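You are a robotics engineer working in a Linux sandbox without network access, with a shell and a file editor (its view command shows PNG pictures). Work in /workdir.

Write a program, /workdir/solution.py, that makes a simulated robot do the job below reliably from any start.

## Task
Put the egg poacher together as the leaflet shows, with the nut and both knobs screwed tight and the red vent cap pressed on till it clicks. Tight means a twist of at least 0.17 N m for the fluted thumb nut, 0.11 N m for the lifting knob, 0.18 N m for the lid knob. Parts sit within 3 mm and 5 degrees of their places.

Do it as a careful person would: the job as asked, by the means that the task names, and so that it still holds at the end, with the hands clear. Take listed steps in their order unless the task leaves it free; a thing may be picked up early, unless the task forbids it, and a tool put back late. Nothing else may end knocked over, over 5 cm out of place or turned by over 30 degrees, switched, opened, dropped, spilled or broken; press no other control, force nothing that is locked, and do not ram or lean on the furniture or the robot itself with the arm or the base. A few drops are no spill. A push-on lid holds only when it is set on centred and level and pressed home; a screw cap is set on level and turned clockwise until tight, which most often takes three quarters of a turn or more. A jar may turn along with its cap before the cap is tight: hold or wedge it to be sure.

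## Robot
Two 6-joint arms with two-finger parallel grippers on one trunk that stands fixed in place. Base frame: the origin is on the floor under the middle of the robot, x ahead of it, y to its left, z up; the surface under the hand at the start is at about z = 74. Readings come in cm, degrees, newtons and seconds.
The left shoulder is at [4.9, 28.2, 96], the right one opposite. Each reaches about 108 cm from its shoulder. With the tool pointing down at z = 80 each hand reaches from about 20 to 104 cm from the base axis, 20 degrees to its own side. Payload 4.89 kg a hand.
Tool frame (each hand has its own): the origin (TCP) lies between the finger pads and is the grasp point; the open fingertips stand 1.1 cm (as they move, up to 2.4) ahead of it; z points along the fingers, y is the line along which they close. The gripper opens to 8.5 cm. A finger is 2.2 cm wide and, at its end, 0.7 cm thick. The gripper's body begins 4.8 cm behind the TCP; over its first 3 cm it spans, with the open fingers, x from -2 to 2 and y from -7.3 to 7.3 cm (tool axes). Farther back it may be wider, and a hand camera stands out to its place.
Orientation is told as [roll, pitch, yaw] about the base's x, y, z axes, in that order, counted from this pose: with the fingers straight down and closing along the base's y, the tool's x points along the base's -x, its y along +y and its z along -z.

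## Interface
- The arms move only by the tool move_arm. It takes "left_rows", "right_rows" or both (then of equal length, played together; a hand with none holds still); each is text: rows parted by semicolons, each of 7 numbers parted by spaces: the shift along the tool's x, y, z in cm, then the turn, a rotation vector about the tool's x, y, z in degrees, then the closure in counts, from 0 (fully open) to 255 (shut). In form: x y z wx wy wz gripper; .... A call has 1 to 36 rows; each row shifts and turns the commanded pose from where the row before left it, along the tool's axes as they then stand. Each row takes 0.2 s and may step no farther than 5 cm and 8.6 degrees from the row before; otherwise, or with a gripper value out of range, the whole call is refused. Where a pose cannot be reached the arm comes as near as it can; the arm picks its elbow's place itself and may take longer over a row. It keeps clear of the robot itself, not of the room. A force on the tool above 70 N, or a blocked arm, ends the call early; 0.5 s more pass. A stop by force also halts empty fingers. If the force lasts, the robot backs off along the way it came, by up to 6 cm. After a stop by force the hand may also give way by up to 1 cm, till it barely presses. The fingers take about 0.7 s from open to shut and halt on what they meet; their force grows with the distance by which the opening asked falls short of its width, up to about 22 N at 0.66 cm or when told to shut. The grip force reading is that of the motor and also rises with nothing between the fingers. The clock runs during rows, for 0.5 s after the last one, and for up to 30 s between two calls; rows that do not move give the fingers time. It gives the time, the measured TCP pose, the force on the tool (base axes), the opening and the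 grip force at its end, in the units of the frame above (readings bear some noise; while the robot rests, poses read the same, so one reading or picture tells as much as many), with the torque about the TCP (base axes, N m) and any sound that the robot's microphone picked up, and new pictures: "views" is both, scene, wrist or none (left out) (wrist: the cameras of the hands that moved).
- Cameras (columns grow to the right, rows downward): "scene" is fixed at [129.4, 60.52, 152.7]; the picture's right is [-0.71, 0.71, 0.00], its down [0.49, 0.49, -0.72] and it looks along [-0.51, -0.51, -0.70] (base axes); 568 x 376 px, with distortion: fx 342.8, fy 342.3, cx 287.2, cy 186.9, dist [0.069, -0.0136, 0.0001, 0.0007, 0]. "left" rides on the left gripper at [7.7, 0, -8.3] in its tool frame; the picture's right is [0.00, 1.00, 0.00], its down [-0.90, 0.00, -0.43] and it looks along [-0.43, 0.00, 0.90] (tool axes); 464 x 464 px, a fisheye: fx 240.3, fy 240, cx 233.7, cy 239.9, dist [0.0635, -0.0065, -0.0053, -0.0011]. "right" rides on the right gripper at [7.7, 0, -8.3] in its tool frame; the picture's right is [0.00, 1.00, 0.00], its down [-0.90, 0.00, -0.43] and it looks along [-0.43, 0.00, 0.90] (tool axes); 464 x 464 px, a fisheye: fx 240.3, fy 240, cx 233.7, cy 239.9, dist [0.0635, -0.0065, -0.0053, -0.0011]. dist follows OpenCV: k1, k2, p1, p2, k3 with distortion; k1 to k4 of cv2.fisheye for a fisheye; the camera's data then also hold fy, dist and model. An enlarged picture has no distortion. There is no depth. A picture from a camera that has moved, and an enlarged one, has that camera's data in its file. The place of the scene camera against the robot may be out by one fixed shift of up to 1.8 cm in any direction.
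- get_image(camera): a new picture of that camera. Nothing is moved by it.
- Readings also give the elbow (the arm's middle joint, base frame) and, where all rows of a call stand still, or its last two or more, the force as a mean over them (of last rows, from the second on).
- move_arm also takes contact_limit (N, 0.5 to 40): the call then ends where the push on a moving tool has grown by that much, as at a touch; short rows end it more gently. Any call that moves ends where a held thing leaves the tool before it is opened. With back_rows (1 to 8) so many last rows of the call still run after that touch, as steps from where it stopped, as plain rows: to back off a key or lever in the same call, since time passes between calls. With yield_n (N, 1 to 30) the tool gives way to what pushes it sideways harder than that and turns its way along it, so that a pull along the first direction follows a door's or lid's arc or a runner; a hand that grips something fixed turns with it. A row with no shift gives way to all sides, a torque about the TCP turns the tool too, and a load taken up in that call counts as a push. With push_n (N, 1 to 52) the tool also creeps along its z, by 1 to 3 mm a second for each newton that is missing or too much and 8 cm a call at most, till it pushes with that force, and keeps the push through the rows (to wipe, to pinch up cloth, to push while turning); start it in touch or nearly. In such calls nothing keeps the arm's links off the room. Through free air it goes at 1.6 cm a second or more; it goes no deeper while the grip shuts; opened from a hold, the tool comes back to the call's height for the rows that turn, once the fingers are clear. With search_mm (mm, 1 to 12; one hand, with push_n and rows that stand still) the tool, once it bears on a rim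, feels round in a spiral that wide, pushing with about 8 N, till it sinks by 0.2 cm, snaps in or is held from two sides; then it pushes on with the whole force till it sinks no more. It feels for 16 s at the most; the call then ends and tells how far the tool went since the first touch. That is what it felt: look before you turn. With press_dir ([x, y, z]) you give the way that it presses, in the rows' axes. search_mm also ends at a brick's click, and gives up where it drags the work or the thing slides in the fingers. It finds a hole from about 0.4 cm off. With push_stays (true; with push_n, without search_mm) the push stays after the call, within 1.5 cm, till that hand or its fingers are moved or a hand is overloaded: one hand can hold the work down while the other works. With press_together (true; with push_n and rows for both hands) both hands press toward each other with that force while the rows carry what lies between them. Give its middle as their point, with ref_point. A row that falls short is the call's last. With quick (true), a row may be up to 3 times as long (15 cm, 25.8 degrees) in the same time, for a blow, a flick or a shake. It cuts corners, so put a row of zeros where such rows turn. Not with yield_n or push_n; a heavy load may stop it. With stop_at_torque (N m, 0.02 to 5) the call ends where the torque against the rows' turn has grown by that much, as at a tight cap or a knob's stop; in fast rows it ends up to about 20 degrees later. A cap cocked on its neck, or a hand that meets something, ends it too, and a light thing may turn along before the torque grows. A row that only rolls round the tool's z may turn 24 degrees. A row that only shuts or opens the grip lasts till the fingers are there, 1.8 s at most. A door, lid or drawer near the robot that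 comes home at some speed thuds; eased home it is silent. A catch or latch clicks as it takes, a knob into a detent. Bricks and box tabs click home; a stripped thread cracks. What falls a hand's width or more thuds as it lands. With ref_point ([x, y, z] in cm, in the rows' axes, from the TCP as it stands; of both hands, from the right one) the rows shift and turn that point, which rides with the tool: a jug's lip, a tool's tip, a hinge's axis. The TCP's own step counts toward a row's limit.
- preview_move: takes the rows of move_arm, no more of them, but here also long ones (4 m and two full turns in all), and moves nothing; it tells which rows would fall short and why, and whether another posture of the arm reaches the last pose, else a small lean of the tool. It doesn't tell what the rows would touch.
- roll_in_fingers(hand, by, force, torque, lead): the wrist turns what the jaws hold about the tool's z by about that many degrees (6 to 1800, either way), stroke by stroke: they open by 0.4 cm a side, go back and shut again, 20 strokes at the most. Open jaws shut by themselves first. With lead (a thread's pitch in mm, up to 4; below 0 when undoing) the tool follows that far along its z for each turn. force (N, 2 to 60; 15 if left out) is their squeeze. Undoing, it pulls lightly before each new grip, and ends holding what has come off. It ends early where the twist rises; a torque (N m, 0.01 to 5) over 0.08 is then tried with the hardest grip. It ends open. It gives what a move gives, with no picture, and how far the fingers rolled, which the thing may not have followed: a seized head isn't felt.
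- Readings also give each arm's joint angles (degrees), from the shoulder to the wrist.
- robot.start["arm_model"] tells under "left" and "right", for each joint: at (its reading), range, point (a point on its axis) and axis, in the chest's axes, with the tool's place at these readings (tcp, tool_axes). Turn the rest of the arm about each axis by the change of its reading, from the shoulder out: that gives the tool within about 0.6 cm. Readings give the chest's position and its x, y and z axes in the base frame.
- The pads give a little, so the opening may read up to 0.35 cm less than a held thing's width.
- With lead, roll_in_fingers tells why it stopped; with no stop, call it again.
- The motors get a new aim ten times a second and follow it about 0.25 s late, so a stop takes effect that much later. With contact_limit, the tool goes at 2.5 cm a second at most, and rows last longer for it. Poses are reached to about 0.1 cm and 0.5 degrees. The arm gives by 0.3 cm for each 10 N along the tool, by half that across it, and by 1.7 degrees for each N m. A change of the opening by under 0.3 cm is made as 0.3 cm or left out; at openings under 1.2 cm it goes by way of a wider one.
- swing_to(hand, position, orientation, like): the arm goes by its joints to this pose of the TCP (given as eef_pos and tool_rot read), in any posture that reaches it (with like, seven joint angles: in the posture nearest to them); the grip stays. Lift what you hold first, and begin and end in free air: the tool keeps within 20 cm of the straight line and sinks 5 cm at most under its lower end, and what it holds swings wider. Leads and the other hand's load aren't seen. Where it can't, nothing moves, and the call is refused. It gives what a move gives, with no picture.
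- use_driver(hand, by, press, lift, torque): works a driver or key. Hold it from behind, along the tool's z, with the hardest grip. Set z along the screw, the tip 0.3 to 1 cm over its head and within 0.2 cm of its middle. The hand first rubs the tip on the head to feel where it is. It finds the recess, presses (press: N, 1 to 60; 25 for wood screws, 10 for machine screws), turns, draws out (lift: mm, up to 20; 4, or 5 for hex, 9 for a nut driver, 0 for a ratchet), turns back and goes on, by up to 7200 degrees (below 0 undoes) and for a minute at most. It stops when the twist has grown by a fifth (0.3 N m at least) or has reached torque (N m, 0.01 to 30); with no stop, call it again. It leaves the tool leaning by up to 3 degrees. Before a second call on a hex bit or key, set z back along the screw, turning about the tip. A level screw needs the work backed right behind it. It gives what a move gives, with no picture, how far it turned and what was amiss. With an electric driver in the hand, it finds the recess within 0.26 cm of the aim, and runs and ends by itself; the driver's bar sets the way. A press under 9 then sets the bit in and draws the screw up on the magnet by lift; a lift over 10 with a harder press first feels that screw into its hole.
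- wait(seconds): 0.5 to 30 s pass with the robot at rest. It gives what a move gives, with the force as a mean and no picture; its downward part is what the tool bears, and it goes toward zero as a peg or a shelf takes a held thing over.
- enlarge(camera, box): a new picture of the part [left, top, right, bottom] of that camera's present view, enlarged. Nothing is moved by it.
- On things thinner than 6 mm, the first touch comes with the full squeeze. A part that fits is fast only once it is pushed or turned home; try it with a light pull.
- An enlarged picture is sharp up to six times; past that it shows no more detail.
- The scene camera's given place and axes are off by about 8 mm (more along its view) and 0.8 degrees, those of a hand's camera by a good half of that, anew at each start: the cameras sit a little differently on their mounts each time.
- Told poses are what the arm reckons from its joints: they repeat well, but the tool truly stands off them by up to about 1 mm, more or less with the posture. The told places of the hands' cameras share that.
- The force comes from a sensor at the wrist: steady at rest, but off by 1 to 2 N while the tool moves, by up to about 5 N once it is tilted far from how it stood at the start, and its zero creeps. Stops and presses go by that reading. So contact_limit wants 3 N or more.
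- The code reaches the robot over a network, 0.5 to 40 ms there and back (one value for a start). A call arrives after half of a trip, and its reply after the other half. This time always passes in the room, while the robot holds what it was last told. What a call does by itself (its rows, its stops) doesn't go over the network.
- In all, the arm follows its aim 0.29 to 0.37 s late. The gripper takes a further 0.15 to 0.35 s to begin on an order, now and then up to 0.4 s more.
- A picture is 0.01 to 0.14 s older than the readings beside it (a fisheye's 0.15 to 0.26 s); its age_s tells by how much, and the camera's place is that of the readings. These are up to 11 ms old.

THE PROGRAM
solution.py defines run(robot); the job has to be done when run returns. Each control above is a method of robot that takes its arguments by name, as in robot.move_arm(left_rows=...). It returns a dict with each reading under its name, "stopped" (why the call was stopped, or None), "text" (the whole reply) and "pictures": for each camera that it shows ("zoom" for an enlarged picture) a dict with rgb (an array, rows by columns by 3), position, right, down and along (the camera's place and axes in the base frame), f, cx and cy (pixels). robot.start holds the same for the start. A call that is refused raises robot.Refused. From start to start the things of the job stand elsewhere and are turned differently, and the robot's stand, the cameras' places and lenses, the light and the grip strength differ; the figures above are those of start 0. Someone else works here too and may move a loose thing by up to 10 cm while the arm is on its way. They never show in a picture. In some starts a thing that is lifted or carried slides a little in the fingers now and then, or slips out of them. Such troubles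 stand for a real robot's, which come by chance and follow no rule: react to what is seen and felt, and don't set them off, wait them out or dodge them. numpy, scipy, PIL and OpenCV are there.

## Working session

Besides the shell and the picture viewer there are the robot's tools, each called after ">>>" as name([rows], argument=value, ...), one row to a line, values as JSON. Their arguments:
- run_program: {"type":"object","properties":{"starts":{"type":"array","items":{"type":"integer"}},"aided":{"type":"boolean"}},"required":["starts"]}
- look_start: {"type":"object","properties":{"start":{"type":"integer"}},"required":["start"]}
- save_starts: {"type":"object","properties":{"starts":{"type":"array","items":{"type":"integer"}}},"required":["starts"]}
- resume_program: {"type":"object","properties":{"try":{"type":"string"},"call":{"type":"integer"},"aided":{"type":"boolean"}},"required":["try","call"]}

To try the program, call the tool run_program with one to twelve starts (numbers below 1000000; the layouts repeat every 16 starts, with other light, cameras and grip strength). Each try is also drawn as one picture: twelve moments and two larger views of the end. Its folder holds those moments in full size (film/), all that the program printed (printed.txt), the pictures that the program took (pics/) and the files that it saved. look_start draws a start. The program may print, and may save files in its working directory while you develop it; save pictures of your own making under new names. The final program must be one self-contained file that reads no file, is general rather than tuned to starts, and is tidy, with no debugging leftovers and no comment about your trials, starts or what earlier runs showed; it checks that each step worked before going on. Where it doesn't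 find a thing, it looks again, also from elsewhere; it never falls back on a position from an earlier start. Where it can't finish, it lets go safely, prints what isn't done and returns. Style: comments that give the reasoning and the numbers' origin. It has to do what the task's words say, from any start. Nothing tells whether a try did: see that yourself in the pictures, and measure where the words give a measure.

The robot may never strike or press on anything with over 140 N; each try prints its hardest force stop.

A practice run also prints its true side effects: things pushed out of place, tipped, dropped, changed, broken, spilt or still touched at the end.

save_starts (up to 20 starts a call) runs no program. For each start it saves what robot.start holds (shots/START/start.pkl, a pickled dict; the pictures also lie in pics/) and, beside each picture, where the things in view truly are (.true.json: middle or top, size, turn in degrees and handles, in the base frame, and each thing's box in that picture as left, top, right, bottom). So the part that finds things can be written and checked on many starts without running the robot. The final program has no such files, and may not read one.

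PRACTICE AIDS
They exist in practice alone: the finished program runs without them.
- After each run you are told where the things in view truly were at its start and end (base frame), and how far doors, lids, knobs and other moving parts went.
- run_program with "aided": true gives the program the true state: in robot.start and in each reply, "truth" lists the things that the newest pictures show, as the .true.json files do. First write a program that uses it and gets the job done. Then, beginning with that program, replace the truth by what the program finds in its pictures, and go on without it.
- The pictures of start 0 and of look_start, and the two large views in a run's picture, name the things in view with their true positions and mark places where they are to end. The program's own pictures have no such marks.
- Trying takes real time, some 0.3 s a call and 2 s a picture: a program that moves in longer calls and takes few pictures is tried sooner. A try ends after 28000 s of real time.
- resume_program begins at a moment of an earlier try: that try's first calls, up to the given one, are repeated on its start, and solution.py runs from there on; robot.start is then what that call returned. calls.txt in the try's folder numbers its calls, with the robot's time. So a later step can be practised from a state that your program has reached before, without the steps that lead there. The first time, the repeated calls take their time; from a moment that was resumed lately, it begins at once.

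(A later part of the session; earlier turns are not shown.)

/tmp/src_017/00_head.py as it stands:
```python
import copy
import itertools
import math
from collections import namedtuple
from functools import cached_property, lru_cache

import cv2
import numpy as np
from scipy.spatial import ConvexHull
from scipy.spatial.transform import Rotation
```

```bash
cd /workdir && cat src/00_head.py src/10_geom.py src/45_hand.py src/50_plan.py
```

```text
import copy
import itertools
import math
from collections import namedtuple
from contextlib import suppress
from functools import cached_property, lru_cache

import cv2
import numpy as np
from scipy.spatial import ConvexHull
from scipy.spatial.transform import Rotation


# ----------------------------------------------------------------------------
# Poses: 4x4 matrices in the base frame; lengths in cm, angles in degrees
# ----------------------------------------------------------------------------

# The tool's axes at roll = pitch = yaw = 0, as the interface defines them.
TOOL_DOWN = np.diag([-1.0, 1.0, -1.0, 1.0])


def shift(x=0.0, y=0.0, z=0.0):
    T = np.eye(4)
    T[:3, 3] = x, y, z
    return T


def turn(x=0.0, y=0.0, z=0.0):
    """The pose that turns by this rotation vector."""
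    T = np.eye(4)
    T[:3, :3] = cv2.Rodrigues(np.radians([x, y, z]))[0]
    return T


def level(x, y, z, yaw=0.0):
    """An upright pose."""
    c, s = math.cos(math.radians(yaw)), math.sin(math.radians(yaw))
    return np.array([[c, -s, 0, x], [s, c, 0, y], [0, 0, 1, z], [0, 0, 0, 1.0]])


def tool_pose(point, yaw, lean=0.0):
    """Fingers down; with lean they point that far toward the heading yaw."""
    return level(*point, yaw) @ turn(y=-lean) @ TOOL_DOWN


def inv(T):
    out = np.eye(4)
    out[:3, :3] = T[:3, :3].T
    out[:3, 3] = -T[:3, :3].T @ T[:3, 3]
    return out


def raised(poses, height):
    return shift(z=height) @ poses


def apply(T, points):
    return np.asarray(points, float) @ T[:3, :3].T + T[:3, 3]


def nudge(six):
    """The pose of a small shift and rotation vector."""
    return shift(*six[:3]) @ turn(*six[3:])


def six_of(T):
    return np.r_[T[:3, 3], Rotation.from_matrix(T[:3, :3]).as_rotvec(degrees=True)]


def wrap(angle, period=360.0):
    return (angle + period / 2) % period - period / 2


def yaw_of(T):
    """The heading of a part or tool, from its y axis, which a lean leaves alone."""
    return math.degrees(math.atan2(-T[0, 1], T[1, 1]))


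def tilt_of(T):
    return math.degrees(math.acos(np.clip(T[2, 2], -1, 1)))


def gap(A, B):
    """How far apart two poses are: (cm, degrees)."""
    d = six_of(inv(A) @ B)
    return np.linalg.norm(d[:3]), np.linalg.norm(d[3:])


def flat_gap(A, B):
    return math.hypot(A[0, 3] - B[0, 3], A[1, 3] - B[1, 3])


# ----------------------------------------------------------------------------
# Driving one hand
# ----------------------------------------------------------------------------

ROWS_A_CALL = 36
SHUT = 255
TOUCH = 4.0              # N; the force reading is off by up to 2 N in motion
SHARPEST_BOX = 78        # px; an enlarged picture is sharp up to six times
LEAST_FIELD = 8.0        # cm; a closer view shows more detail than the shapes have
GIVE = np.array([0.015, 0.015, 0.03])    # cm per N across and along an upright tool, as stated


class Trouble(Exception):
    """A step did not work; it may be tried again."""


def straight(start, goal, step, step_angle=6.0):
    """Evenly spaced poses on the straight line from start (left out) to goal."""
    six = six_of(inv(start) @ goal)
    count = math.ceil(max(np.linalg.norm(six[:3]) / step, np.linalg.norm(six[3:]) / step_angle, 1))
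    return [start @ nudge(six * k / count) for k in range(1, count + 1)]


def paced(poses, pace):
    """Picks one pose a row from a finely drawn way: at most pace cm and twice
    as many degrees apart, and slow at ends and bends, where the arm's lag
    would cut the corner."""
    fine = np.array(poses[:1].tolist() + [p for a, b in zip(poses, poses[1:]) for p in straight(a, b, 0.25, 0.5)])
    steps = np.array([six_of(inv(a) @ b) for a, b in zip(fine, fine[1:])])
    length = np.maximum(np.linalg.norm(steps[:, :3], axis=1), np.linalg.norm(steps[:, 3:], axis=1) / 2) + 1e-9
    at = np.r_[0, np.cumsum(length)]
    heading = np.diff(fine[:, :3, 3], axis=0) / length[:, None]
    bends = np.r_[0, at[1:-1][np.linalg.norm(np.diff(heading, axis=0), axis=1) > 0.4], at[-1]]
    picked, k = [], 0
    while k < len(fine) - 1:
        stride = min(pace, 0.7 + 0.45 * abs(bends - at[k]).min())
        k = max(k + 1, np.searchsorted(at, at[k] + stride, "right") - 1)
        picked.append(fine[k])
    return picked


class Hand:
    """An arm with its gripper and camera, and their latest readings."""

    def __init__(self, robot, name):
        self.robot, self.name = robot, name
        chest = shift(*robot.start["chest position"])
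        chest[:3, :3] = np.transpose(robot.start["chest axes"])
        self.arm = Arm(robot.start["arm_model"][name], chest)
        self.read(robot.start)
        self.aim = self.pose         # the commanded pose, from which rows count
        self.first_view = View(robot.start["pictures"][name])
        self.camera = inv(self.pose) @ self.first_view.told
        self.mount = np.eye(4)       # the camera's error, once it is measured
        self.closure = 0
        self.part = self.grip = None
        self.hold = None             # the tool's pose in the held part's frame, as last seen
        self.taken = None            # that pose as it was taken, what a free fit then got wrong, and its share
        self.tare = None             # the free force reading, while the hand works in touch
        self.heard = ""

    def read(self, reply):
        def get(key):
            return np.array(reply[f"{self.name}_{key}"], float)

        self.pose = shift(*get("eef_pos"))
        self.pose[:3, :3] = Rotation.from_euler("xyz", get("tool_rot"), degrees=True).as_matrix() @ TOOL_DOWN[:3, :3]
        self.opening = float(get("opening"))
        self.force, self.torque = get("contact_force"), get("wrist_torque")

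    def call(self, control, **arguments):
        try:
            reply = getattr(self.robot, control)(**arguments)
        except self.robot.Refused as refusal:
            self.aim = self.pose
            raise Trouble(f"a move was refused: {refusal}")
        self.read(reply)
        self.heard += reply["text"]
        if "leant on" in reply["text"]:
            self.arm.spare += 0.7
            reply["stopped"] = reply["stopped"] or "the arm touched something"
        bent = np.zeros(3) if self.tare is None else GIVE * (self.force - self.tare)
        # The arm lands within about 0.05 cm and 0.3 degrees of its aim, by chance;
        # chasing that would double it. A larger difference is no chance.
        off = six_of(inv(self.aim) @ shift(*-bent) @ self.pose)
        lost = bool(reply["stopped"]) or control != "move_arm"
        shares = [1.0 if lost or np.linalg.norm(v) > most else 0.25 for v, most in ((off[:3], 0.11), (off[3:], 0.5))]
        self.aim = self.aim @ nudge(off * np.repeat(shares, 3))
        return reply

    @property
    def posture(self):
        return self.arm.solve(self.pose)[0]

    @property
    def push(self):
        """How hard the hand presses down."""
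        return self.force[2] - self.tare[2]

    @property
    def held_pose(self):
        return self.pose @ inv(self.hold)

    def play(self, poses, still=0, closures=None, **options):
        """One row for each pose, then some that stand still. Gives the last reply."""
        poses = list(poses) or [self.aim]
        poses += poses[-1:] * still
        closures = closures or [self.closure] * len(poses)
        for first in range(0, len(poses), ROWS_A_CALL):
            rows = []
            for pose, closure in zip(poses[first:first + ROWS_A_CALL], closures[first:]):
                rows.append(" ".join(f"{v:.4f}" for v in six_of(inv(self.aim) @ pose)) + f" {closure}")
                self.aim = pose
            reply = self.call("move_arm", **{f"{self.name}_rows": ";".join(rows)}, **options)
            if reply["stopped"]:
                break
        return reply

    def line(self, goal, step=1.0, **options):
        return self.play(straight(self.aim, goal, step, min(6.0, 4 * step)), **options)

    def settle(self, goal, step=0.6):
        """Goes straight to a pose near by, as exactly as the arm can."""
        for _ in range(3):
            if self.line(goal, step, still=1)["stopped"]:
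                raise Trouble("the hand met something")
            far, angle = gap(self.pose, goal)
            if far < 0.11 and angle < 0.5:
                return

    def set_closure(self, opening):
        self.closure = int(np.clip(round(SHUT * (1 - opening / FULL_OPENING)), 0, SHUT))

    def move_fingers(self, opening):
        """They begin up to 0.75 s late and need 0.7 s for their whole way."""
        self.set_closure(opening)
        return self.play([self.aim], still=4)

    def blinds(self):
        return [(solid, self.pose) for solid in hand_solids(round(self.opening, 1))]

    def picture(self):
        return View(self.robot.get_image(camera=self.name)["pictures"][self.name], self.mount, self.blinds())

    def close_up(self, points, margin=0.5):
        """An enlarged picture of these points, with margin cm around them."""
        view = copy.copy(self.first_view)
        view.pose = self.pose @ self.camera @ self.mount
        size = view.rgb.shape[0]
        uv = np.clip(view.pixels(points), 0, size)
        low, high = uv.min(0), uv.max(0)
        pixel = view.pixel_size(points.mean(0))
        side = int(np.clip(max(*(high - low + 2 * margin / pixel), LEAST_FIELD / pixel), SHARPEST_BOX, 0.8 * size))
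        left, top = (int(v) for v in np.clip((low + high - side) / 2, 0, size - side))
        reply = self.robot.enlarge(camera=self.name, box=[left, top, left + side, top + side])
        return View(reply["pictures"]["zoom"], self.mount, self.blinds())


# ----------------------------------------------------------------------------
# Planning: which hand takes a part with which grip, and by which way it goes
# ----------------------------------------------------------------------------

LEAST_ROOM = 0.12        # a grip may come this near to other things
TIP_ROOM = 0.08          # its fingertips this near to the table
WAY_ROOM = 1.5           # and an arm on its way this near
CRUISE = 7.5             # the hand crosses the table above any part that may have been moved there
BACK_OFF = 5.0           # the hand looks, and comes in, from this far behind a grip

SWEEP_GAP = 1.0          # the handle comes down this far from a part that it is to push

# goal is the pose in which the move leaves the part.
Move = namedtuple("Move", "cost hand grip goal")
# A part is wanted in one of poses, held by one of grips; it comes there straight
# from the matching one of entries. With spins the wrist then has to screw it.
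Goal = namedtuple("Goal", "poses entries grips spins costs", defaults=[False, 0.0])


def place_balls(poses, balls):
    return np.einsum("mij,kj->mki", poses[:, :3, :3], balls[:, :3]) + poses[:, None, :3, 3]


def tips_height(tools, widths):
    """The height of the lowest corner of the fingertips, shut on these widths."""
    tips = np.array([(1.1, width / 2 + 0.7, tip_ahead(width)) for width in widths])
    return tools[:, 2, 3] + tools[:, 2, 2] * tips[:, 2] - (abs(tools[:, 2, :2]) * tips[:, :2]).sum(1)


class Planner:
    """Knows the table's height, the parts and the hands."""

    def __init__(self, hands, table):
        self.hands, self.table = hands, table
        self.parts = []
        self.bare = None             # a polygon that is known to be table top
        self.blocked = []            # outlines on it where something unknown was felt
        self.random = np.random.default_rng(0)

    def the(self, kind):
        return next(part for part in self.parts if part.kind is kind)

    def supposing(self, parts):
        """A planner for a table with these parts on it."""
        other = copy.copy(self)
        other.parts = parts
        return other

    def room(self, points, radii, skip=()):
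        """For each row of balls, the least room to the parts."""
        least = np.full(len(points), 9.0)
        radii = np.broadcast_to(radii, points.shape[:2])
        for part in self.parts:
            if part not in skip:
                far = np.linalg.norm(points - part.middle, axis=2) - radii
                rows, cols = np.nonzero(far < 1.5 * part.kind.shape.radius + 3)
                np.minimum.at(least, rows, part.distance(points[rows, cols]) - radii[rows, cols])
        return least

    def arm_room(self, hand, q, opening, skip=(), load=None):
        """The least room of arm, gripper and load (balls in the tool's frame)."""
        poses, gripper = hand.arm.poses(q), hand_balls(round(opening, 1))
        links, radii = hand.arm.balls(q)
        balls = gripper if load is None else np.vstack([gripper, load])
        points, radii = np.concatenate([links, place_balls(poses, balls)], 1), np.r_[radii, balls[:, 3]]
        least = self.room(points, radii, skip)
        # Grips bring the pads close to the table on purpose; the rest keeps off it.
        height = points[..., 2] - radii - self.table
        height[:, links.shape[1]:links.shape[1] + PAD_BALLS + 20] += 1.0
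        return np.minimum(least, height.min(1))

    def pose_costs(self, hand, poses, opening, skip=(), load=None):
        """Low where the hand has room and reach to spare; infinite where it can't be."""
        q, ok = hand.arm.solve(poses)
        costs = np.full(len(poses), np.inf)
        if ok.any():
            room = self.arm_room(hand, q[ok], opening, skip, load)
            elbow, roll = np.degrees(q[ok, 2]), abs(np.degrees(q[ok, 5]))
            strain = np.maximum(25 - elbow, 0) / 15 + np.maximum(roll - 140, 0) / 25 + roll / 400
            costs[ok] = np.where(room < LEAST_ROOM, np.inf, 2 * np.maximum(1.2 - room, 0) ** 2 + strain)
        return costs

    def column_costs(self, hand, part, grips, tools, backs):
        """The cost of gripping or releasing at tools, coming from backs."""
        costs = np.zeros(len(grips))
        for opening in {g.opening for g in grips}:
            rows = np.array([g.opening == opening for g in grips])
            for share in (0.0, 1.0, 0.5):
                rows &= np.isfinite(costs)
                poses = tools[rows] + share * (backs[rows] - tools[rows])
                costs[rows] = np.maximum(costs[rows], self.pose_costs(hand, poses, opening, [part]))
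        return costs

    def table_costs(self, hand, part, poses, grips):
        """The cost of each grip on the part as it lies at poses."""
        holds = np.array([g.hold for g in grips])
        poses = np.broadcast_to(poses, holds.shape)
        tools = poses @ holds
        backs = tools @ shift(z=-BACK_OFF)
        costs = self.column_costs(hand, part, grips, tools, backs)
        # The corners of the shut fingertips must clear the table,
        costs[tips_height(tools, [g.width for g in grips]) < self.table + TIP_ROOM] = np.inf
        # the camera and the gripper's body the part itself,
        rows, bulk = np.isfinite(costs), hand_balls(FULL_OPENING)[-4:]
        own = distance_to(part.kind.body, np.eye(4), place_balls(holds[rows], bulk)) - bulk[:, 3]
< truncated lines 356-360 >
...(backs[rows] - tools[rows])
            room = self.room(place_balls(lifted, part.kind.balls), part.kind.balls[:, 3], [part])
            if not share:
                least = np.full(len(grips), np.nan)
                least[rows] = np.minimum(room - 0.3, 0)
            else:
                costs[rows] += np.where(room < least[rows], np.inf, 0.3 * np.maximum(0.8 - room, 0))
        # After a miss, a grip of another kind is tried.
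        for missed_by, tool in part.misses:
            alike = (abs(tools - tool)[:, :3] < [0.4, 0.4, 0.4, 1.5]).all((1, 2))
            costs += 1.5 * (missed_by is hand) * alike
        return costs + [g.cost for g in grips]

    def goal_costs(self, hand, part, grip, goal):
        """The cost of putting the part into each of the goal's poses."""
        tools = goal.poses @ grip.hold
        costs = goal.costs + self.column_costs(hand, part, [grip] * len(tools), tools, goal.entries @ grip.hold)
        if goal.spins:       # the wrist will turn clockwise from here, by strokes
            for angle in (40, 80, 120):
                rows = np.isfinite(costs)
                costs[rows] += 0.2 * self.pose_costs(hand, tools[rows] @ turn(z=angle), grip.opening, [part])
        return costs

    def direct(self, part, pose, goal, hands=None):
        """The best way to take the part from pose straight to its place, or None."""
        best, grips = Move(np.inf, None, None, None), goal.grips
        for hand in hands or self.hands:
            costs = self.table_costs(hand, part, pose, grips)
            for k in np.argsort(costs):
                if costs[k] + np.min(goal.costs) >= best.cost:
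                    break
                after = self.goal_costs(hand, part, grips[k], goal)
                if costs[k] + after.min() < best.cost:
                    best = Move(costs[k] + after.min(), hand, grips[k], goal.poses[after.argmin()])
        return best if best.hand else None

    def ease(self, part):
        """The cost of the best grip on a part where it lies."""
        return min(self.table_costs(hand, part, part.pose, part.kind.grips).min() for hand in self.hands)

    def free_places(self, part, pose):
        """Spots for the part on known table top; for each the poses in twelve turns, and their room."""
        low, cell = self.bare.min(0) - 12, 0.5

        def cells(points):
            return np.rint((points[..., :2] - low) / cell).astype(np.int32)

        ground = np.zeros(cells(self.bare.max(0) + 12)[::-1], np.uint8)
        cv2.fillConvexPoly(ground, cells(self.bare), 1)
        inside = cv2.distanceTransform(ground, cv2.DIST_L2, 5) * cell
        ground[:] = 1
        taken = self.blocked + [apply(other.pose, other.kind.shape.corners) for other in self.parts if other is not part]
        # The handle will stand out over the table and shut in what lies below it.
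        taken.append(apply(self.the(PAN).pose @ HANDLE_SEAT, block(-2, 19, -4, 4, 0, 0)))
        for corners in taken:
            cv2.fillConvexPoly(ground, cv2.convexHull(cells(corners)), 0)
        apart = cv2.distanceTransform(ground, cv2.DIST_L2, 5) * cell
        spots = np.argwhere(inside[::6, ::6] > 2)[:, ::-1] * 6 * cell + low
        turns = np.array([level(0, 0, 0, yaw_of(pose) + a) @ shift(*-part.kind.shape.middle[:2]) for a in range(0, 360, 30)])
        balls = part.kind.balls
        col, row = np.moveaxis(cells(place_balls(turns, balls)[None, ..., :2] + spots[:, None, None]), -1, 0)
        rooms = np.where(inside[row, col].min(2) > 0, (apart[row, col] - balls[:, 3]).min(2), 0)
        return [(spot, shift(*spot, self.table) @ turns, room) for spot, room in zip(spots, rooms) if room.max() > 1.5]

    def set_downs(self, part, pose, places):
        """For each place in turn, the ways to move the part there from pose, the best first."""
        takes = []
        for hand in self.hands:
            costs = self.table_costs(hand, part, pose, part.kind.grips)
            takes += [(costs[k], hand, part.kind.grips[k]) for k in np.argsort(costs)[:4] if np.isfinite(costs[k])]
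        turned = np.minimum(np.arange(12), 12 - np.arange(12)) / 20
        for _, poses, rooms in places if takes else []:
            free, moves = rooms > 1.5, []
            for cost, hand, grip in takes:
                costs = cost + turned[free] + self.table_costs(hand, part, poses[free], [grip] * free.sum())
                moves += [Move(c, hand, grip, p) for c, p in zip(costs + np.maximum(4 - rooms[free], 0) / 3, poses[free]) if c < np.inf]
            yield sorted(moves, key=lambda move: move.cost)

    def fitters(self, part, goal):
        """The hands that could put the part in its place at all."""
        grips = sorted(goal.grips, key=lambda g: g.cost)
        return [hand for hand in self.hands if any(self.goal_costs(hand, part, g, goal).min() < np.inf for g in grips)]

    def detour(self, part, pose, goal, depth=2):
        """The first move of a way that sets the part down and takes it anew:
        from far off it is fetched with leaning fingers, or passed between hands."""
        hands = self.fitters(part, goal)
        here = apply(pose, part.kind.shape.middle)[:2]

        def dislike(place):
            spot, _, rooms = place
            stretch = {hand: math.dist(spot, hand.arm.shoulder[:2]) for hand in self.hands}
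            # Upright fingers reach 90 cm from a shoulder; 80 leaves the elbow high.
            return (math.dist(spot, here) + 4 * max(min(stretch[hand] for hand in hands) - 80, 0)
                    + (len(hands) == 1) * max(max(stretch.values()) - 85, 0) + 5 * max(4 - rooms.max(), 0))

        if not hands:
            return None
        found, halfway = [], []
        for moves in self.set_downs(part, pose, sorted(self.free_places(part, pose), key=dislike)[:60]):
            halfway += moves[:1]
            for move in moves[:5]:
                then = self.direct(part, move.goal, goal, hands)
                if then:
                    found.append(move._replace(cost=move.cost + then.cost))
                    break
            if len(found) >= 5:
                break
        if not found and depth > 1:
            for move in sorted(halfway, key=lambda move: move.cost)[:6]:
                then = self.detour(part, move.goal, goal, depth - 1)
                if then:
                    return move._replace(cost=move.cost + then.cost + 2)
        return min(found, key=lambda move: move.cost, default=None)

    def takes(self, part):
        """The grips that can be had on a fallen part, as moves without a goal; the best come first."""
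        tilt = tilt_of(part.pose)
        grips = list(part.kind.grips) * (tilt < 45) + (fallen_grips(part.kind, part.pose) if part.kind.girth else [])
        moves = [Move(cost, hand, grip, None) for hand in self.hands if grips
                 for cost, grip in zip(self.table_costs(hand, part, part.pose, grips), grips) if cost < np.inf]
        return sorted(moves, key=lambda move: move.cost)

    def stand(self, part, takes):
        """The best way to set a part down near by with one of these grips, and as nearly
        upright as the hand can lean. What can't be stood up at once is laid with its
        top toward the robot, from where the next grip can do more."""
        places, around = self.free_places(part, part.pose), {}
        for hand in {move.hand for move in takes}:
            dislikes = [math.dist(spot, part.middle[:2]) / 20 + max(math.dist(spot, hand.arm.shoulder[:2]) - 78, 0) / 4
                        + max(4 - rooms.max(), 0) / 3 for spot, _, rooms in places]
            around[hand] = [(pose, dislikes[k] + max(3 - room, 0) / 3) for k in np.argsort(dislikes)[:30]
                            for pose, room in zip(*places[k][1:]) if room > 1.5]
        for tilt in (0, 10, 25, 45, 70, 90, 120, None):
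            if tilt is None:     # as it lies
                turns = [(move, shift(*-part.pose[:3, 3]) @ part.pose) for move in takes]
            else:
                turns = [(move, turn(*(t * move.grip.hold[:3, 1]))) for move in takes for t in {tilt, -tilt}
                         if abs(move.grip.hold[2, 1]) < 0.3]
            # The gripper's body meets the table when the fingers lean by 70 degrees.
            turns = [(move, part.kind.shape.resting(T, 0)) for move, T in turns
                     if tilt_of(T @ move.grip.hold) > 110 and around[move.hand]]
            unlike, found = {}, []
            for move, T in turns:
                tool = T @ move.grip.hold
                if tips_height(tool[None], [move.grip.width])[0] > TIP_ROOM:
                    unlike.setdefault((move.hand, *tool[2, :3].round(2)), (move, T))
            for move, T in list(unlike.values())[:16]:
                poses, costs = map(np.array, zip(*around[move.hand]))
                poses = poses @ T
                outward = (poses[:, :2, 2] * (poses[:, :2, 3] - move.hand.arm.shoulder[:2])).sum(1) / 80
                costs += move.cost + outward + self.table_costs(move.hand, part, poses, [move.grip] * len(poses))
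                found += [move._replace(cost=costs.min(), goal=poses[costs.argmin()])] * bool(costs.min() < np.inf)
            if found:
                return min(found, key=lambda move: move.cost)
        raise Trouble(f"no way was found to move the {part.kind.name}")

    def ease_alone(self, part, pose):
        """How easy a grip would be at pose with the other loose parts out of the way."""
        moved = Part(part.kind, pose)
        return self.supposing([moved] + [other for other in self.parts if not other.loose]).ease(moved)

    def sweeps(self, part):
        """The strokes with the handle that would push a part to where it is easier to grip, as a
        goal: they begin at its poses and end at its entries, and cost what the grip then would."""
        handle, ease = self.the(HANDLE), self.ease_alone(part, part.pose)
        # The handle pushes with a side, 3 cm from either end, or less surely with an end.
        faces = [(turn(z=90 * side) @ shift(-x, 1.3 * side), 0) for side in (1, -1) for x in (2.0, 13.5)]
        faces += [(shift(-16.7), 0.7), (turn(z=180) @ shift(1.1), 0.7)]
        strokes = []
        for heading, length in itertools.product(range(0, 360, 15), (6, 8.5, 11)):
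            way = level(*part.pose[:3, 3], heading)
            path = np.array([shift(*(far * way[:3, 0])) for far in np.linspace(0, length, 7)])
            moved = shift(*(length - SWEEP_GAP) * way[:3, 0]) @ part.pose
            room = self.room(place_balls(path[2:] @ part.pose, part.kind.balls), part.kind.balls[:, 3], [part, handle])
            if room.min() < 0.3 or cv2.pointPolygonTest(self.bare.astype(np.float32), moved[:2, 3], False) < 0:
                continue
            then = self.ease_alone(part, moved)
            for face, cost in faces if then < ease - 0.5 else []:
                poses = path @ way @ shift(-part.kind.shape.radius - SWEEP_GAP) @ face
                if self.room(place_balls(poses, HANDLE.balls), HANDLE.balls[:, 3], [part, handle]).min() > 0.3:
                    strokes.append((poses[0], poses[-1], then + cost))
        if strokes:
            starts, ends, costs = map(np.array, zip(*strokes))
            goal = Goal(starts, ends, [g for g in HANDLE.grips if abs(g.hold[2, 1]) < 0.01], costs=costs)
            if self.direct(handle, handle.pose, goal) or self.detour(handle, handle.pose, goal):
                return goal
        return None

    def lifted_posture(self, hand, pose, height):
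        """The posture that far above pose, drawn in toward the shoulder as need be."""
        inward = np.r_[hand.arm.shoulder[:2] - pose[:2, 3], 0]
        poses = np.array([shift(*(inward * k / np.linalg.norm(inward) + height * UP)) @ pose for k in range(0, 16)])
        q, _ = hand.arm.solve(poses)
        return q[np.argmax(q[:, 2] > math.radians(14))]

    def way(self, hand, start, goal, opening, skip=(), load=None):
        """Poses from start to goal. The arm goes by its joints, which keeps it
        within reach, and as low as the things on the table allow."""
        ends, _ = hand.arm.solve(np.array([start, goal]))
        others = [(other.arm.balls(other.posture), hand_balls(FULL_OPENING)[-4:], other.pose) for other in self.hands if other is not hand]

        def room(q):
            least = self.arm_room(hand, q, opening, skip, load)
            (theirs, radii), bulk, pose = others[0]
            theirs, radii = np.vstack([theirs, apply(pose, bulk[:, :3]), pose[:3, 3]]), np.r_[radii, bulk[:, 3], 7]
            ours, our_radii = hand.arm.balls(q)
            ours = np.concatenate([ours, hand.arm.poses(q)[:, None, :3, 3]], 1)
            apart = np.linalg.norm(ours[:, :, None] - theirs, axis=3) - np.r_[our_radii, 10][:, None] - radii
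            return np.minimum(least, apart.min((1, 2)))

        def through(vias):
            knots = np.array([ends[0], *vias, ends[1]])
            poses = hand.arm.poses(knots)
            steps = [math.ceil(max(gap(a, b)[0] / 1.2, np.degrees(abs(qb - qa)).max() / 4, 1))
                     for a, b, qa, qb in zip(poses, poses[1:], knots, knots[1:])]
            return np.vstack([knots[:1]] + [np.linspace(a, b, n + 1)[1:] for a, b, n in zip(knots, knots[1:], steps)])

        def candidates():
            yield []
            for up, down in sorted(itertools.product((0, 3, 7, 12, 18, 26, 34), repeat=2), key=sum)[1:]:
                yield [self.lifted_posture(hand, start, up), self.lifted_posture(hand, goal, down)]
            for _ in range(250):
                vias = [self.lifted_posture(hand, shift(*self.random.normal(0, 7, 2)) @ pose, self.random.uniform(0, 30))
                        for pose in (start, goal)]
                for via in vias:
                    via[3:5] *= self.random.random()
                    via[5] = ends[0, 5] + (ends[1, 5] - ends[0, 5]) * self.random.random()
                yield vias

        def height(poses):
            balls = np.vstack([hand_balls(round(opening, 1))] + [load] * (load is not None))
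            return (place_balls(poses, balls)[..., 2] - balls[:, 3]).min(1) - self.table

        at_ends, end_heights = room(ends) - 0.1, height(np.array([start, goal])) - 0.3
        for tried, vias in enumerate(candidates()):
            q = through(vias)
            poses = hand.arm.poses(q)
            # Near a low or cramped end, what is asked for grows from what that end has.
            from_ends = [np.linalg.norm(poses[:, :3, 3] - pose[:3, 3], axis=1) for pose in (start, goal)]
            cruise = np.minimum(CRUISE, np.min([h + 0.4 * d for h, d in zip(end_heights, from_ends)], 0))
            if tried < 100 and (height(poses) < cruise).any():
                continue
            needed = np.minimum(WAY_ROOM, np.min([a + 0.15 * np.maximum(d - 2, 0) for a, d in zip(at_ends, from_ends)], 0))
            if (room(q[::4]) >= needed[::4]).all() and (room(q) >= needed).all():
                return poses
        return None
```

```bash
cd /workdir && cat src/60_work.py
```

```text
# ----------------------------------------------------------------------------
# Moving about, and finding out where things are
# ----------------------------------------------------------------------------

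# TCP places (x, y to the hand's own side, height over the table) that together
# show all that the arms reach; the later ones are for a second look.
LOOKOUTS = [(60, 12, 36), (84, 12, 32), (84, 42, 32), (58, 45, 34)]
MORE_LOOKOUTS = [(45, 30, 38), (72, 28, 33), (72, 0, 34), (72, 58, 33), (90, 28, 31), (42, 55, 36)]
LEAST_SCORE = 0.55       # a part in plain view scores over 0.7 by its colours
LEAST_SHARE = 0.42       # and shows edges along over half its outline; a wrong one seldom 0.4
FAINT = 0.2              # the score of the faintest patch that is worth a look, and of a mere guess

Finding = namedtuple("Finding", "merit part hand view")
Clue = namedtuple("Clue", "score middle span")
Hint = namedtuple("Hint", "merit pose view floor")


def shows(part, views, pose):
    """Whether the pictures show the part at this pose. A coloured one that
    stands free has edges all round, so more is asked of it."""
    least = 0.6 if part.kind in HUE_OF and not part.fallen else LEAST_SHARE
    return evidence(part.look.shape, views, pose)[1] > least


def all_round(kind, pose):
    """The corners of a pan whose bracket may lie anywhere around it."""
    return np.vstack([apply(pose @ turn(z=a), kind.shape.corners) for a in range(0, 360, 45)])


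class Surveyor(Planner):
    def rest_pose(self, hand):
        """Out to its own side and high, where it hides nothing and leaves the other hand the table."""
        return tool_pose((48, math.copysign(58, hand.arm.shoulder[1]), self.table + 38), 0)

    def load_of(self, hand):
        if not hand.part:
            return None
        balls = hand.part.kind.balls.copy()
        balls[:, :3] = apply(inv(hand.hold), balls[:, :3])
        return balls

    def check_hold(self, hand):
        """The fingers shut further if the part has left them."""
        part = hand.part
        if part and hand.opening < 0.6 * hand.grip.width:
            if part.base:
                part.part_from_base()
            part.pose = hand.held_pose
            part.pose = shift(*part.middle[:2], self.table) @ shift(*-part.kind.shape.middle[:2])
            part.lost, hand.part, hand.tare = True, None, None
            if flat_gap(part.pose, self.the(PAN).pose) < 20 and self.the(LID).loose:      # it may have struck the cups
                for other in self.parts:
                    other.checked &= other.kind is not CUP
            raise Trouble(f"the {part.kind.name} has slipped out of the fingers")

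    def rest(self, hand):
        if gap(hand.pose, self.rest_pose(hand))[0] > 3:
            self.drive(hand, self.rest_pose(hand), hand.opening)

    def travel(self, hand, goal, opening=None):
        """Brings a hand to goal by a free way; the other one makes room first."""
        for other in self.hands:
            if other is not hand:
                self.rest(other)
        self.drive(hand, goal, hand.opening if opening is None else opening)

    def drive(self, hand, goal, opening):
        way = self.way(hand, hand.pose, goal, max(opening, hand.opening), [hand.part], self.load_of(hand))
        if way is None:
            raise Trouble("there is no free way")
        if not hand.part:
            hand.set_closure(opening)
        hand.tare = None
        reply = hand.play(paced(way, 3.0 if hand.part else 4.0), still=2)
        self.check_hold(hand)
        if reply["stopped"]:
            raise Trouble(f"the {hand.name} arm was stopped: {reply['stopped']}")

    def viewpoint(self, hand, point, yaw, lean, distance):
        """The tool's pose that has point in the middle of the picture."""
        pose = tool_pose((0, 0, 0), yaw, lean)
        camera = pose @ hand.camera
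        return shift(*(point - distance * camera[:3, 2] - camera[:3, 3])) @ pose

    def heading_to(self, hand, point):
        return math.degrees(math.atan2(*(point - hand.arm.shoulder)[1::-1]))

    def go_to_see(self, point, distance, heading=None, lean=0, part=None):
        """Brings a camera about that far from point, as nearly as it can with this heading
        (else its arm's) and lean, and so that nothing hides the part. Gives its hand."""
        options = []
        for hand in self.hands:
            first = self.heading_to(hand, point) if heading is None else heading
            angles = list(itertools.product(range(-150, 181, 30), (0, -12, 12, 24)))
            poses = np.array([self.viewpoint(hand, point, first + a, b, distance) for a, b in angles])
            costs = self.pose_costs(hand, poses, FULL_OPENING, [part]) + [abs(a) / 150 + abs(b - lean) / 30 for a, b in angles]
            if part:
                sights = point + np.linspace(0.1, 0.7, 30)[:, None] * ((poses @ hand.camera)[:, None, :3, 3] - point)
                costs += np.maximum(1 - self.room(sights, 0, [part]), 0)
            options += [(cost + flat_gap(hand.pose, pose) / 100, hand, pose) for cost, pose in zip(costs, poses) if np.isfinite(cost)]
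        if not options:
            raise Trouble("no camera can be brought there")
        _, hand, pose = min(options, key=lambda option: option[0])
        self.travel(hand, pose, FULL_OPENING)
        return hand

    def lookouts(self, places):
        """Visits these lookouts with each hand, as far as it can."""
        for hand in self.hands:
            for x, y, height in places:
                pose = tool_pose((x, math.copysign(y, hand.arm.shoulder[1]), self.table + height), 0)
                if np.isfinite(self.pose_costs(hand, pose[None], FULL_OPENING)[0]):
                    self.travel(hand, pose, FULL_OPENING)
                    yield hand

    def on_table(self, view, pose):
        """The pose moved along the line of sight till it stands on the table."""
        way = pose[:3, 3] - view.pose[:3, 3]
        return level(*(pose[:3, 3] + way * (self.table - pose[2, 3]) / way[2]), yaw_of(pose))

    def scan(self, hand, view, kinds, known):
        """Takes a close look at whatever resembles one of kinds and is not a known part."""
        hues, findings = HueMap(view, self.table), []
        for kind in kinds:
            for score, _, pose in hues.sightings(kind, COUNTS[kind] + 1):
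                part = Part(kind, pose)
                sure = known + [finding.part for finding in findings if finding.merit > 0.6]
                if score < LEAST_SCORE or any(other.covers(part.middle) for other in sure):
                    continue
                close = hand.close_up(all_round(kind, pose) if kind is PAN else apply(pose, kind.shape.corners), 1.5)
                pose, share = identify(kind, close, pose)
                if share > LEAST_SHARE:
                    findings.append(Finding(score * share, Part(kind, self.on_table(close, pose)), hand, close))
        return findings

    def survey(self):
        """Finds every part and the leaflet, and calibrates both hand cameras."""
        self.parts = [Part(UNSEEN, shift(z=self.table))]
        views, findings, chosen = [], [], []
        for places in (LOOKOUTS, MORE_LOOKOUTS):
            for hand in self.lookouts(places):
                views.append(hand.picture())
                findings += self.scan(hand, views[-1], COUNTS, [f.part for f in findings if f.merit > 0.6])
            chosen = []
            for finding in sorted(findings, key=lambda f: -f.merit):
                part = finding.part
                if (sum(c.part.kind is part.kind for c in chosen) < COUNTS[part.kind]
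                        and not any(c.part.covers(part.middle) or part.covers(c.part.middle) for c in chosen)):
                    chosen.append(finding)
            missing = [kind.name for kind, count in COUNTS.items() if sum(c.part.kind is kind for c in chosen) < count]
            if not missing:
                break
        else:
            raise Trouble("not found: " + ", ".join(missing))
        self.parts = [Part(LEAFLET, find_leaflet(views, self.table))] + [finding.part for finding in chosen]

        self.table = float(np.mean([self.calibrate(hand) for hand in self.hands[::-1]]))
        for view in views:
            hand = min(self.hands, key=lambda h: np.linalg.norm(view.told[:3, 3] - h.arm.shoulder))
            view.pose = view.told @ hand.mount
        self.the(LEAFLET).pose = find_leaflet(views, self.table)
        for _, part, hand, view in chosen:
            view.pose = view.told @ hand.mount
            part.pose, _ = identify(part.kind, view, level(*part.pose[:2, 3], self.table, yaw_of(part.pose)))
            part.pose, _ = locate(part.kind, [view], self.on_table(view, part.pose), 0.5)
        corners = np.vstack([apply(part.pose, part.kind.shape.corners)[:, :2] for part in self.parts if part.kind is not LEAFLET])
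        self.bare = corners[ConvexHull(corners).vertices]

    def calibrate(self, hand):
        """Measures how the camera sits on its mount, by looking at one part
        from five sides. Gives the height of the part's foot: the table's."""
        orbit = [(-110, 0, 1.15), (-55, 20, 0.9), (0, -20, 1.1), (55, 15, 0.9), (110, 0, 1.15)]
        tours = []
        for part in self.parts:
            if part.kind in (PLATE, CUP, LID):
                heading, distance = self.heading_to(hand, part.middle), 20 + part.kind.shape.radius
                poses = np.array([self.viewpoint(hand, part.middle, heading + a, lean, distance * k) for a, lean, k in orbit])
                costs = self.pose_costs(hand, poses, FULL_OPENING)
                tours.append((np.minimum(costs, 3).sum() + 2 * (part.kind is LID), part, poses[np.isfinite(costs)]))
        for _, part, poses in sorted(tours, key=lambda tour: tour[0]):
            views = []
            for pose in poses:
                self.travel(hand, pose, FULL_OPENING)
                views.append(hand.close_up(apply(part.pose, part.kind.shape.corners), 2.0))
            if len(views) >= 3:
                mount, pose, share = fit_mount(part.kind.shape, views, part.pose)
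                if share > 0.7:
                    hand.mount = mount
                    return pose[2, 3]
        raise Trouble(f"the {hand.name} camera could not be calibrated")

    def screens(self, part, eye):
        """The solids of other parts that stand in front of this one, and the share of it that they leave in sight."""
        corners = apply(part.pose, part.look.shape.corners)
        probes, found = corners[::len(corners) // 150 + 1], []
        seen = np.ones(len(probes), bool)
        for other in self.parts:
            if other is not part and not other.astray and other.kind is not part.look.includes:
                back = inv(other.pose)
                for solid in other.kind.shape.solids:
                    hidden = solid.hides(apply(back, probes), apply(back, eye), 0.3)
                    found += [(solid, other.pose)] * bool(hidden.any())
                    seen &= ~hidden
        return found, seen.mean()

    def views_of(self, hand, part, margin, focus=None):
        """Close-ups of a part and of a spot on it; the parts in front of it become blinds."""
        if hand.part:
            hand.part.pose = hand.held_pose
        views = [hand.close_up(apply(part.pose, patch), margin) for patch in part.look.patches]
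        views += [] if focus is None else [hand.close_up(focus[None])]
        screens, _ = self.screens(part, views[0].pose[:3, 3])
        for view in views:
            view.blinds += screens
        return views

    def measure(self, hand, part, span=1.2, sweep=0.0, focus=None):
        """Corrects the pose of a part that stands where it was, or near by."""
        views = self.views_of(hand, part, span, focus)
        pose, _ = locate(part.look, views, part.pose, span, 0 if part.fallen else sweep, on_the_level(part.pose))
        if not shows(part, views, pose):
            part.lost = True
            raise Trouble(f"the {part.kind.name} is not where it was")
        part.move(pose)

    def searching(self, point):
        """Brings a camera over point from several sides, then over the whole table."""
        for distance, heading in ((32, None), (38, 80), (38, -80)):
            with suppress(Trouble):
                yield self.go_to_see(point, distance, heading)
        yield from self.lookouts(LOOKOUTS + MORE_LOOKOUTS)

    def room_for(self, part, poses):
        """How far a lost part would be from the known ones; below 0 it would sink into them."""
        known = self.supposing([other for other in self.parts if not other.astray])
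        return known.room(place_balls(poses, part.kind.balls), part.kind.balls[:, 3])

    def could_rest(self, part, pose):
        """Whether it would neither float nor sink. Bodies are told as solid, so a
        part in a hollow seems to sink by up to half its radius."""
        room, height = self.room_for(part, pose[None])[0], part.kind.shape.lowest(pose) - self.table
        stands = height < 0.8 and (part.kind.girth or tilt_of(pose) < 8)      # else it must lean on something
        return height > -0.5 and room > -0.5 * (1 + part.kind.shape.radius) and bool(stands or room < 0.8)

    def clues(self, view, part, last):
        """Where a lost part may lie: at patches of its hue that no other part explains, on the table or
        on what stands in front of it. A grey part makes no patch on others, so there it is guessed."""
        kind, pan, clues = part.kind, self.the(PAN), []
        known = [other for other in self.parts if not other.astray
                 and (kind not in HUE_OF or other.kind in (kind, LEAFLET))]
        for score, _, pose in HueMap(view, self.table, known).sightings(kind, 4, True):
            way = view.pose[:3, 3] - pose[:3, 3]
            poses = np.array([shift(*(way * height / way[2])) @ pose for height in np.arange(0, 15, 0.25)])
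            free = self.room_for(part, poses) > -0.4
            landings = [poses[0], *poses[1:][free[1:] & ~free[:-1]]]
            clues += [Clue(min(score, 0.6), apply(landing, kind.shape.middle), 2.5) for landing in landings if score > FAINT]
        if kind not in HUE_OF and flat_gap(last, pan.pose) < 30:
            heights = (0.45, 4.0, 7.0) if self.the(LID).loose else (8.5,)       # its floor, the plate, its rim; the lid
            clues += [Clue(FAINT, pan.pose[:3, 3] + (z + kind.shape.middle[2]) * UP, 9.0) for z in heights]
        return clues + [Clue(FAINT, apply(last, kind.shape.middle), 8.0)] * (not kind.girth)

    def hint(self, hand, part, clue):
        """The pose near a clue that best matches one close-up."""
        kind = part.kind
        part.pose = shift(*clue.middle - kind.shape.middle)
        views = self.views_of(hand, part, clue.span + 2.5)
        floor = part.pose[2, 3] if part.pose[2, 3] < self.table + 1 else None
        start = guesses(kind, views, clue.middle, clue.span, floor)[0]
        pose, share = climb(kind, views, start, 2.0 * (floor is None))
        # A few edges fit anywhere, so a pose that is mostly hidden counts for less.
        in_view = views[0].unhidden(apply(pose, kind.shape.corners)).mean()
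        return Hint(clue.score + share * min(1, 1.5 * in_view), pose, views[0], floor)

    def examine(self, part, hint):
        """Looks from three sides, slanting enough to show a bore, to tell how a
        part lies. Gives whether it is there."""
        kind, views, part.pose = part.kind, [hint.view], hint.pose
        first = math.degrees(math.atan2(*(part.middle - hint.view.pose[:3, 3])[1::-1]))
        for heading in (first, first + 120, first - 120):
            hand = self.go_to_see(part.middle, 20 + kind.shape.radius, heading, 24 if kind.girth else 0, part)
            views += self.views_of(hand, part, 3.5)
        pose, _ = climb(kind, views, hint.pose, 3.0 * (hint.floor is None))
        poses = [climb(kind, views[1:], guess)[0] for guess in guesses(kind, views[1:], apply(pose, kind.shape.middle), 2, hint.floor)]
        pose = max([pose] + poses, key=lambda pose: (self.could_rest(part, pose), evidence(kind.whole, views[1:], pose)))
        part.fallen = tilt_of(pose) > 5 or pose[2, 3] > self.table + 0.4 or flat_gap(pose, self.the(PAN).pose) < 9
        if part.fallen:
            part.pose, _ = locate(kind, views[1:], pose, 0.3, 180, ANY_POSE)
        else:
            part.pose, _ = locate(kind, views[1:], level(*pose[:2, 3], self.table, yaw_of(pose)), 0.3, 180)
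        return self.could_rest(part, part.pose) and shows(part, views[1:], part.pose)

    def find_again(self, part):
        """Looks for a loose part that was moved or has fallen. No spot is tried more than twice."""
        last, tried = part.pose, []
        for hand in self.searching(part.middle):
            view = hand.picture()
            clues = [clue for clue in self.clues(view, part, last) if view.inside(view.pixels(clue.middle), 40)
                     and sum(math.dist(clue.middle, other) < 2 for other in tried) < 2]
            tried += [clue.middle for clue in clues]
            for hint in sorted((self.hint(hand, part, clue) for clue in clues), key=lambda hint: -hint.merit)[:3]:
                with suppress(Trouble):      # a false hint may lie out of reach
                    if hint.merit > FAINT + LEAST_SHARE - 0.05 and self.examine(part, hint):
                        part.lost = False
                        return
            part.pose = last
        raise Trouble(f"the {part.kind.name} was not found again")

    def find_pan_again(self):
        """Looks for the pan by its edges, since what is in it changes its colours."""
        pan = self.the(PAN)
        last = pan.pose
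        for hand in self.searching(pan.middle):
            pose = search(pan.look.shape, [hand.picture()], [last @ turn(z=a) for a in range(-90, 91, 4)], 12, 0.5, 80)
            pan.move(locate(pan.look, [hand.close_up(all_round(pan.look, pose), 1.5)], pose, 1.5, 180)[0])
            pose, share = locate(pan.look, self.views_of(hand, pan, 1.0), pan.pose, 1.0, 10)
            if share > LEAST_SHARE + 0.1:
                pan.move(pose)
                for part in self.parts:
                    part.lost &= part.loose
                return
            pan.move(last)
        raise Trouble("the pan was not found again")

    def look_around(self, point):
        """Makes sure of the parts that may have been moved, by up to 10 cm, into the way of a hand at point."""
        for part in self.parts:
            if (part.loose or part.kind is PAN) and not part.lost and part.distance(point[None])[0] < 16:
                with suppress(Trouble):
                    self.measure(self.go_to_see(part.middle, 20 + part.kind.shape.radius, part=part), part, sweep=10)
```

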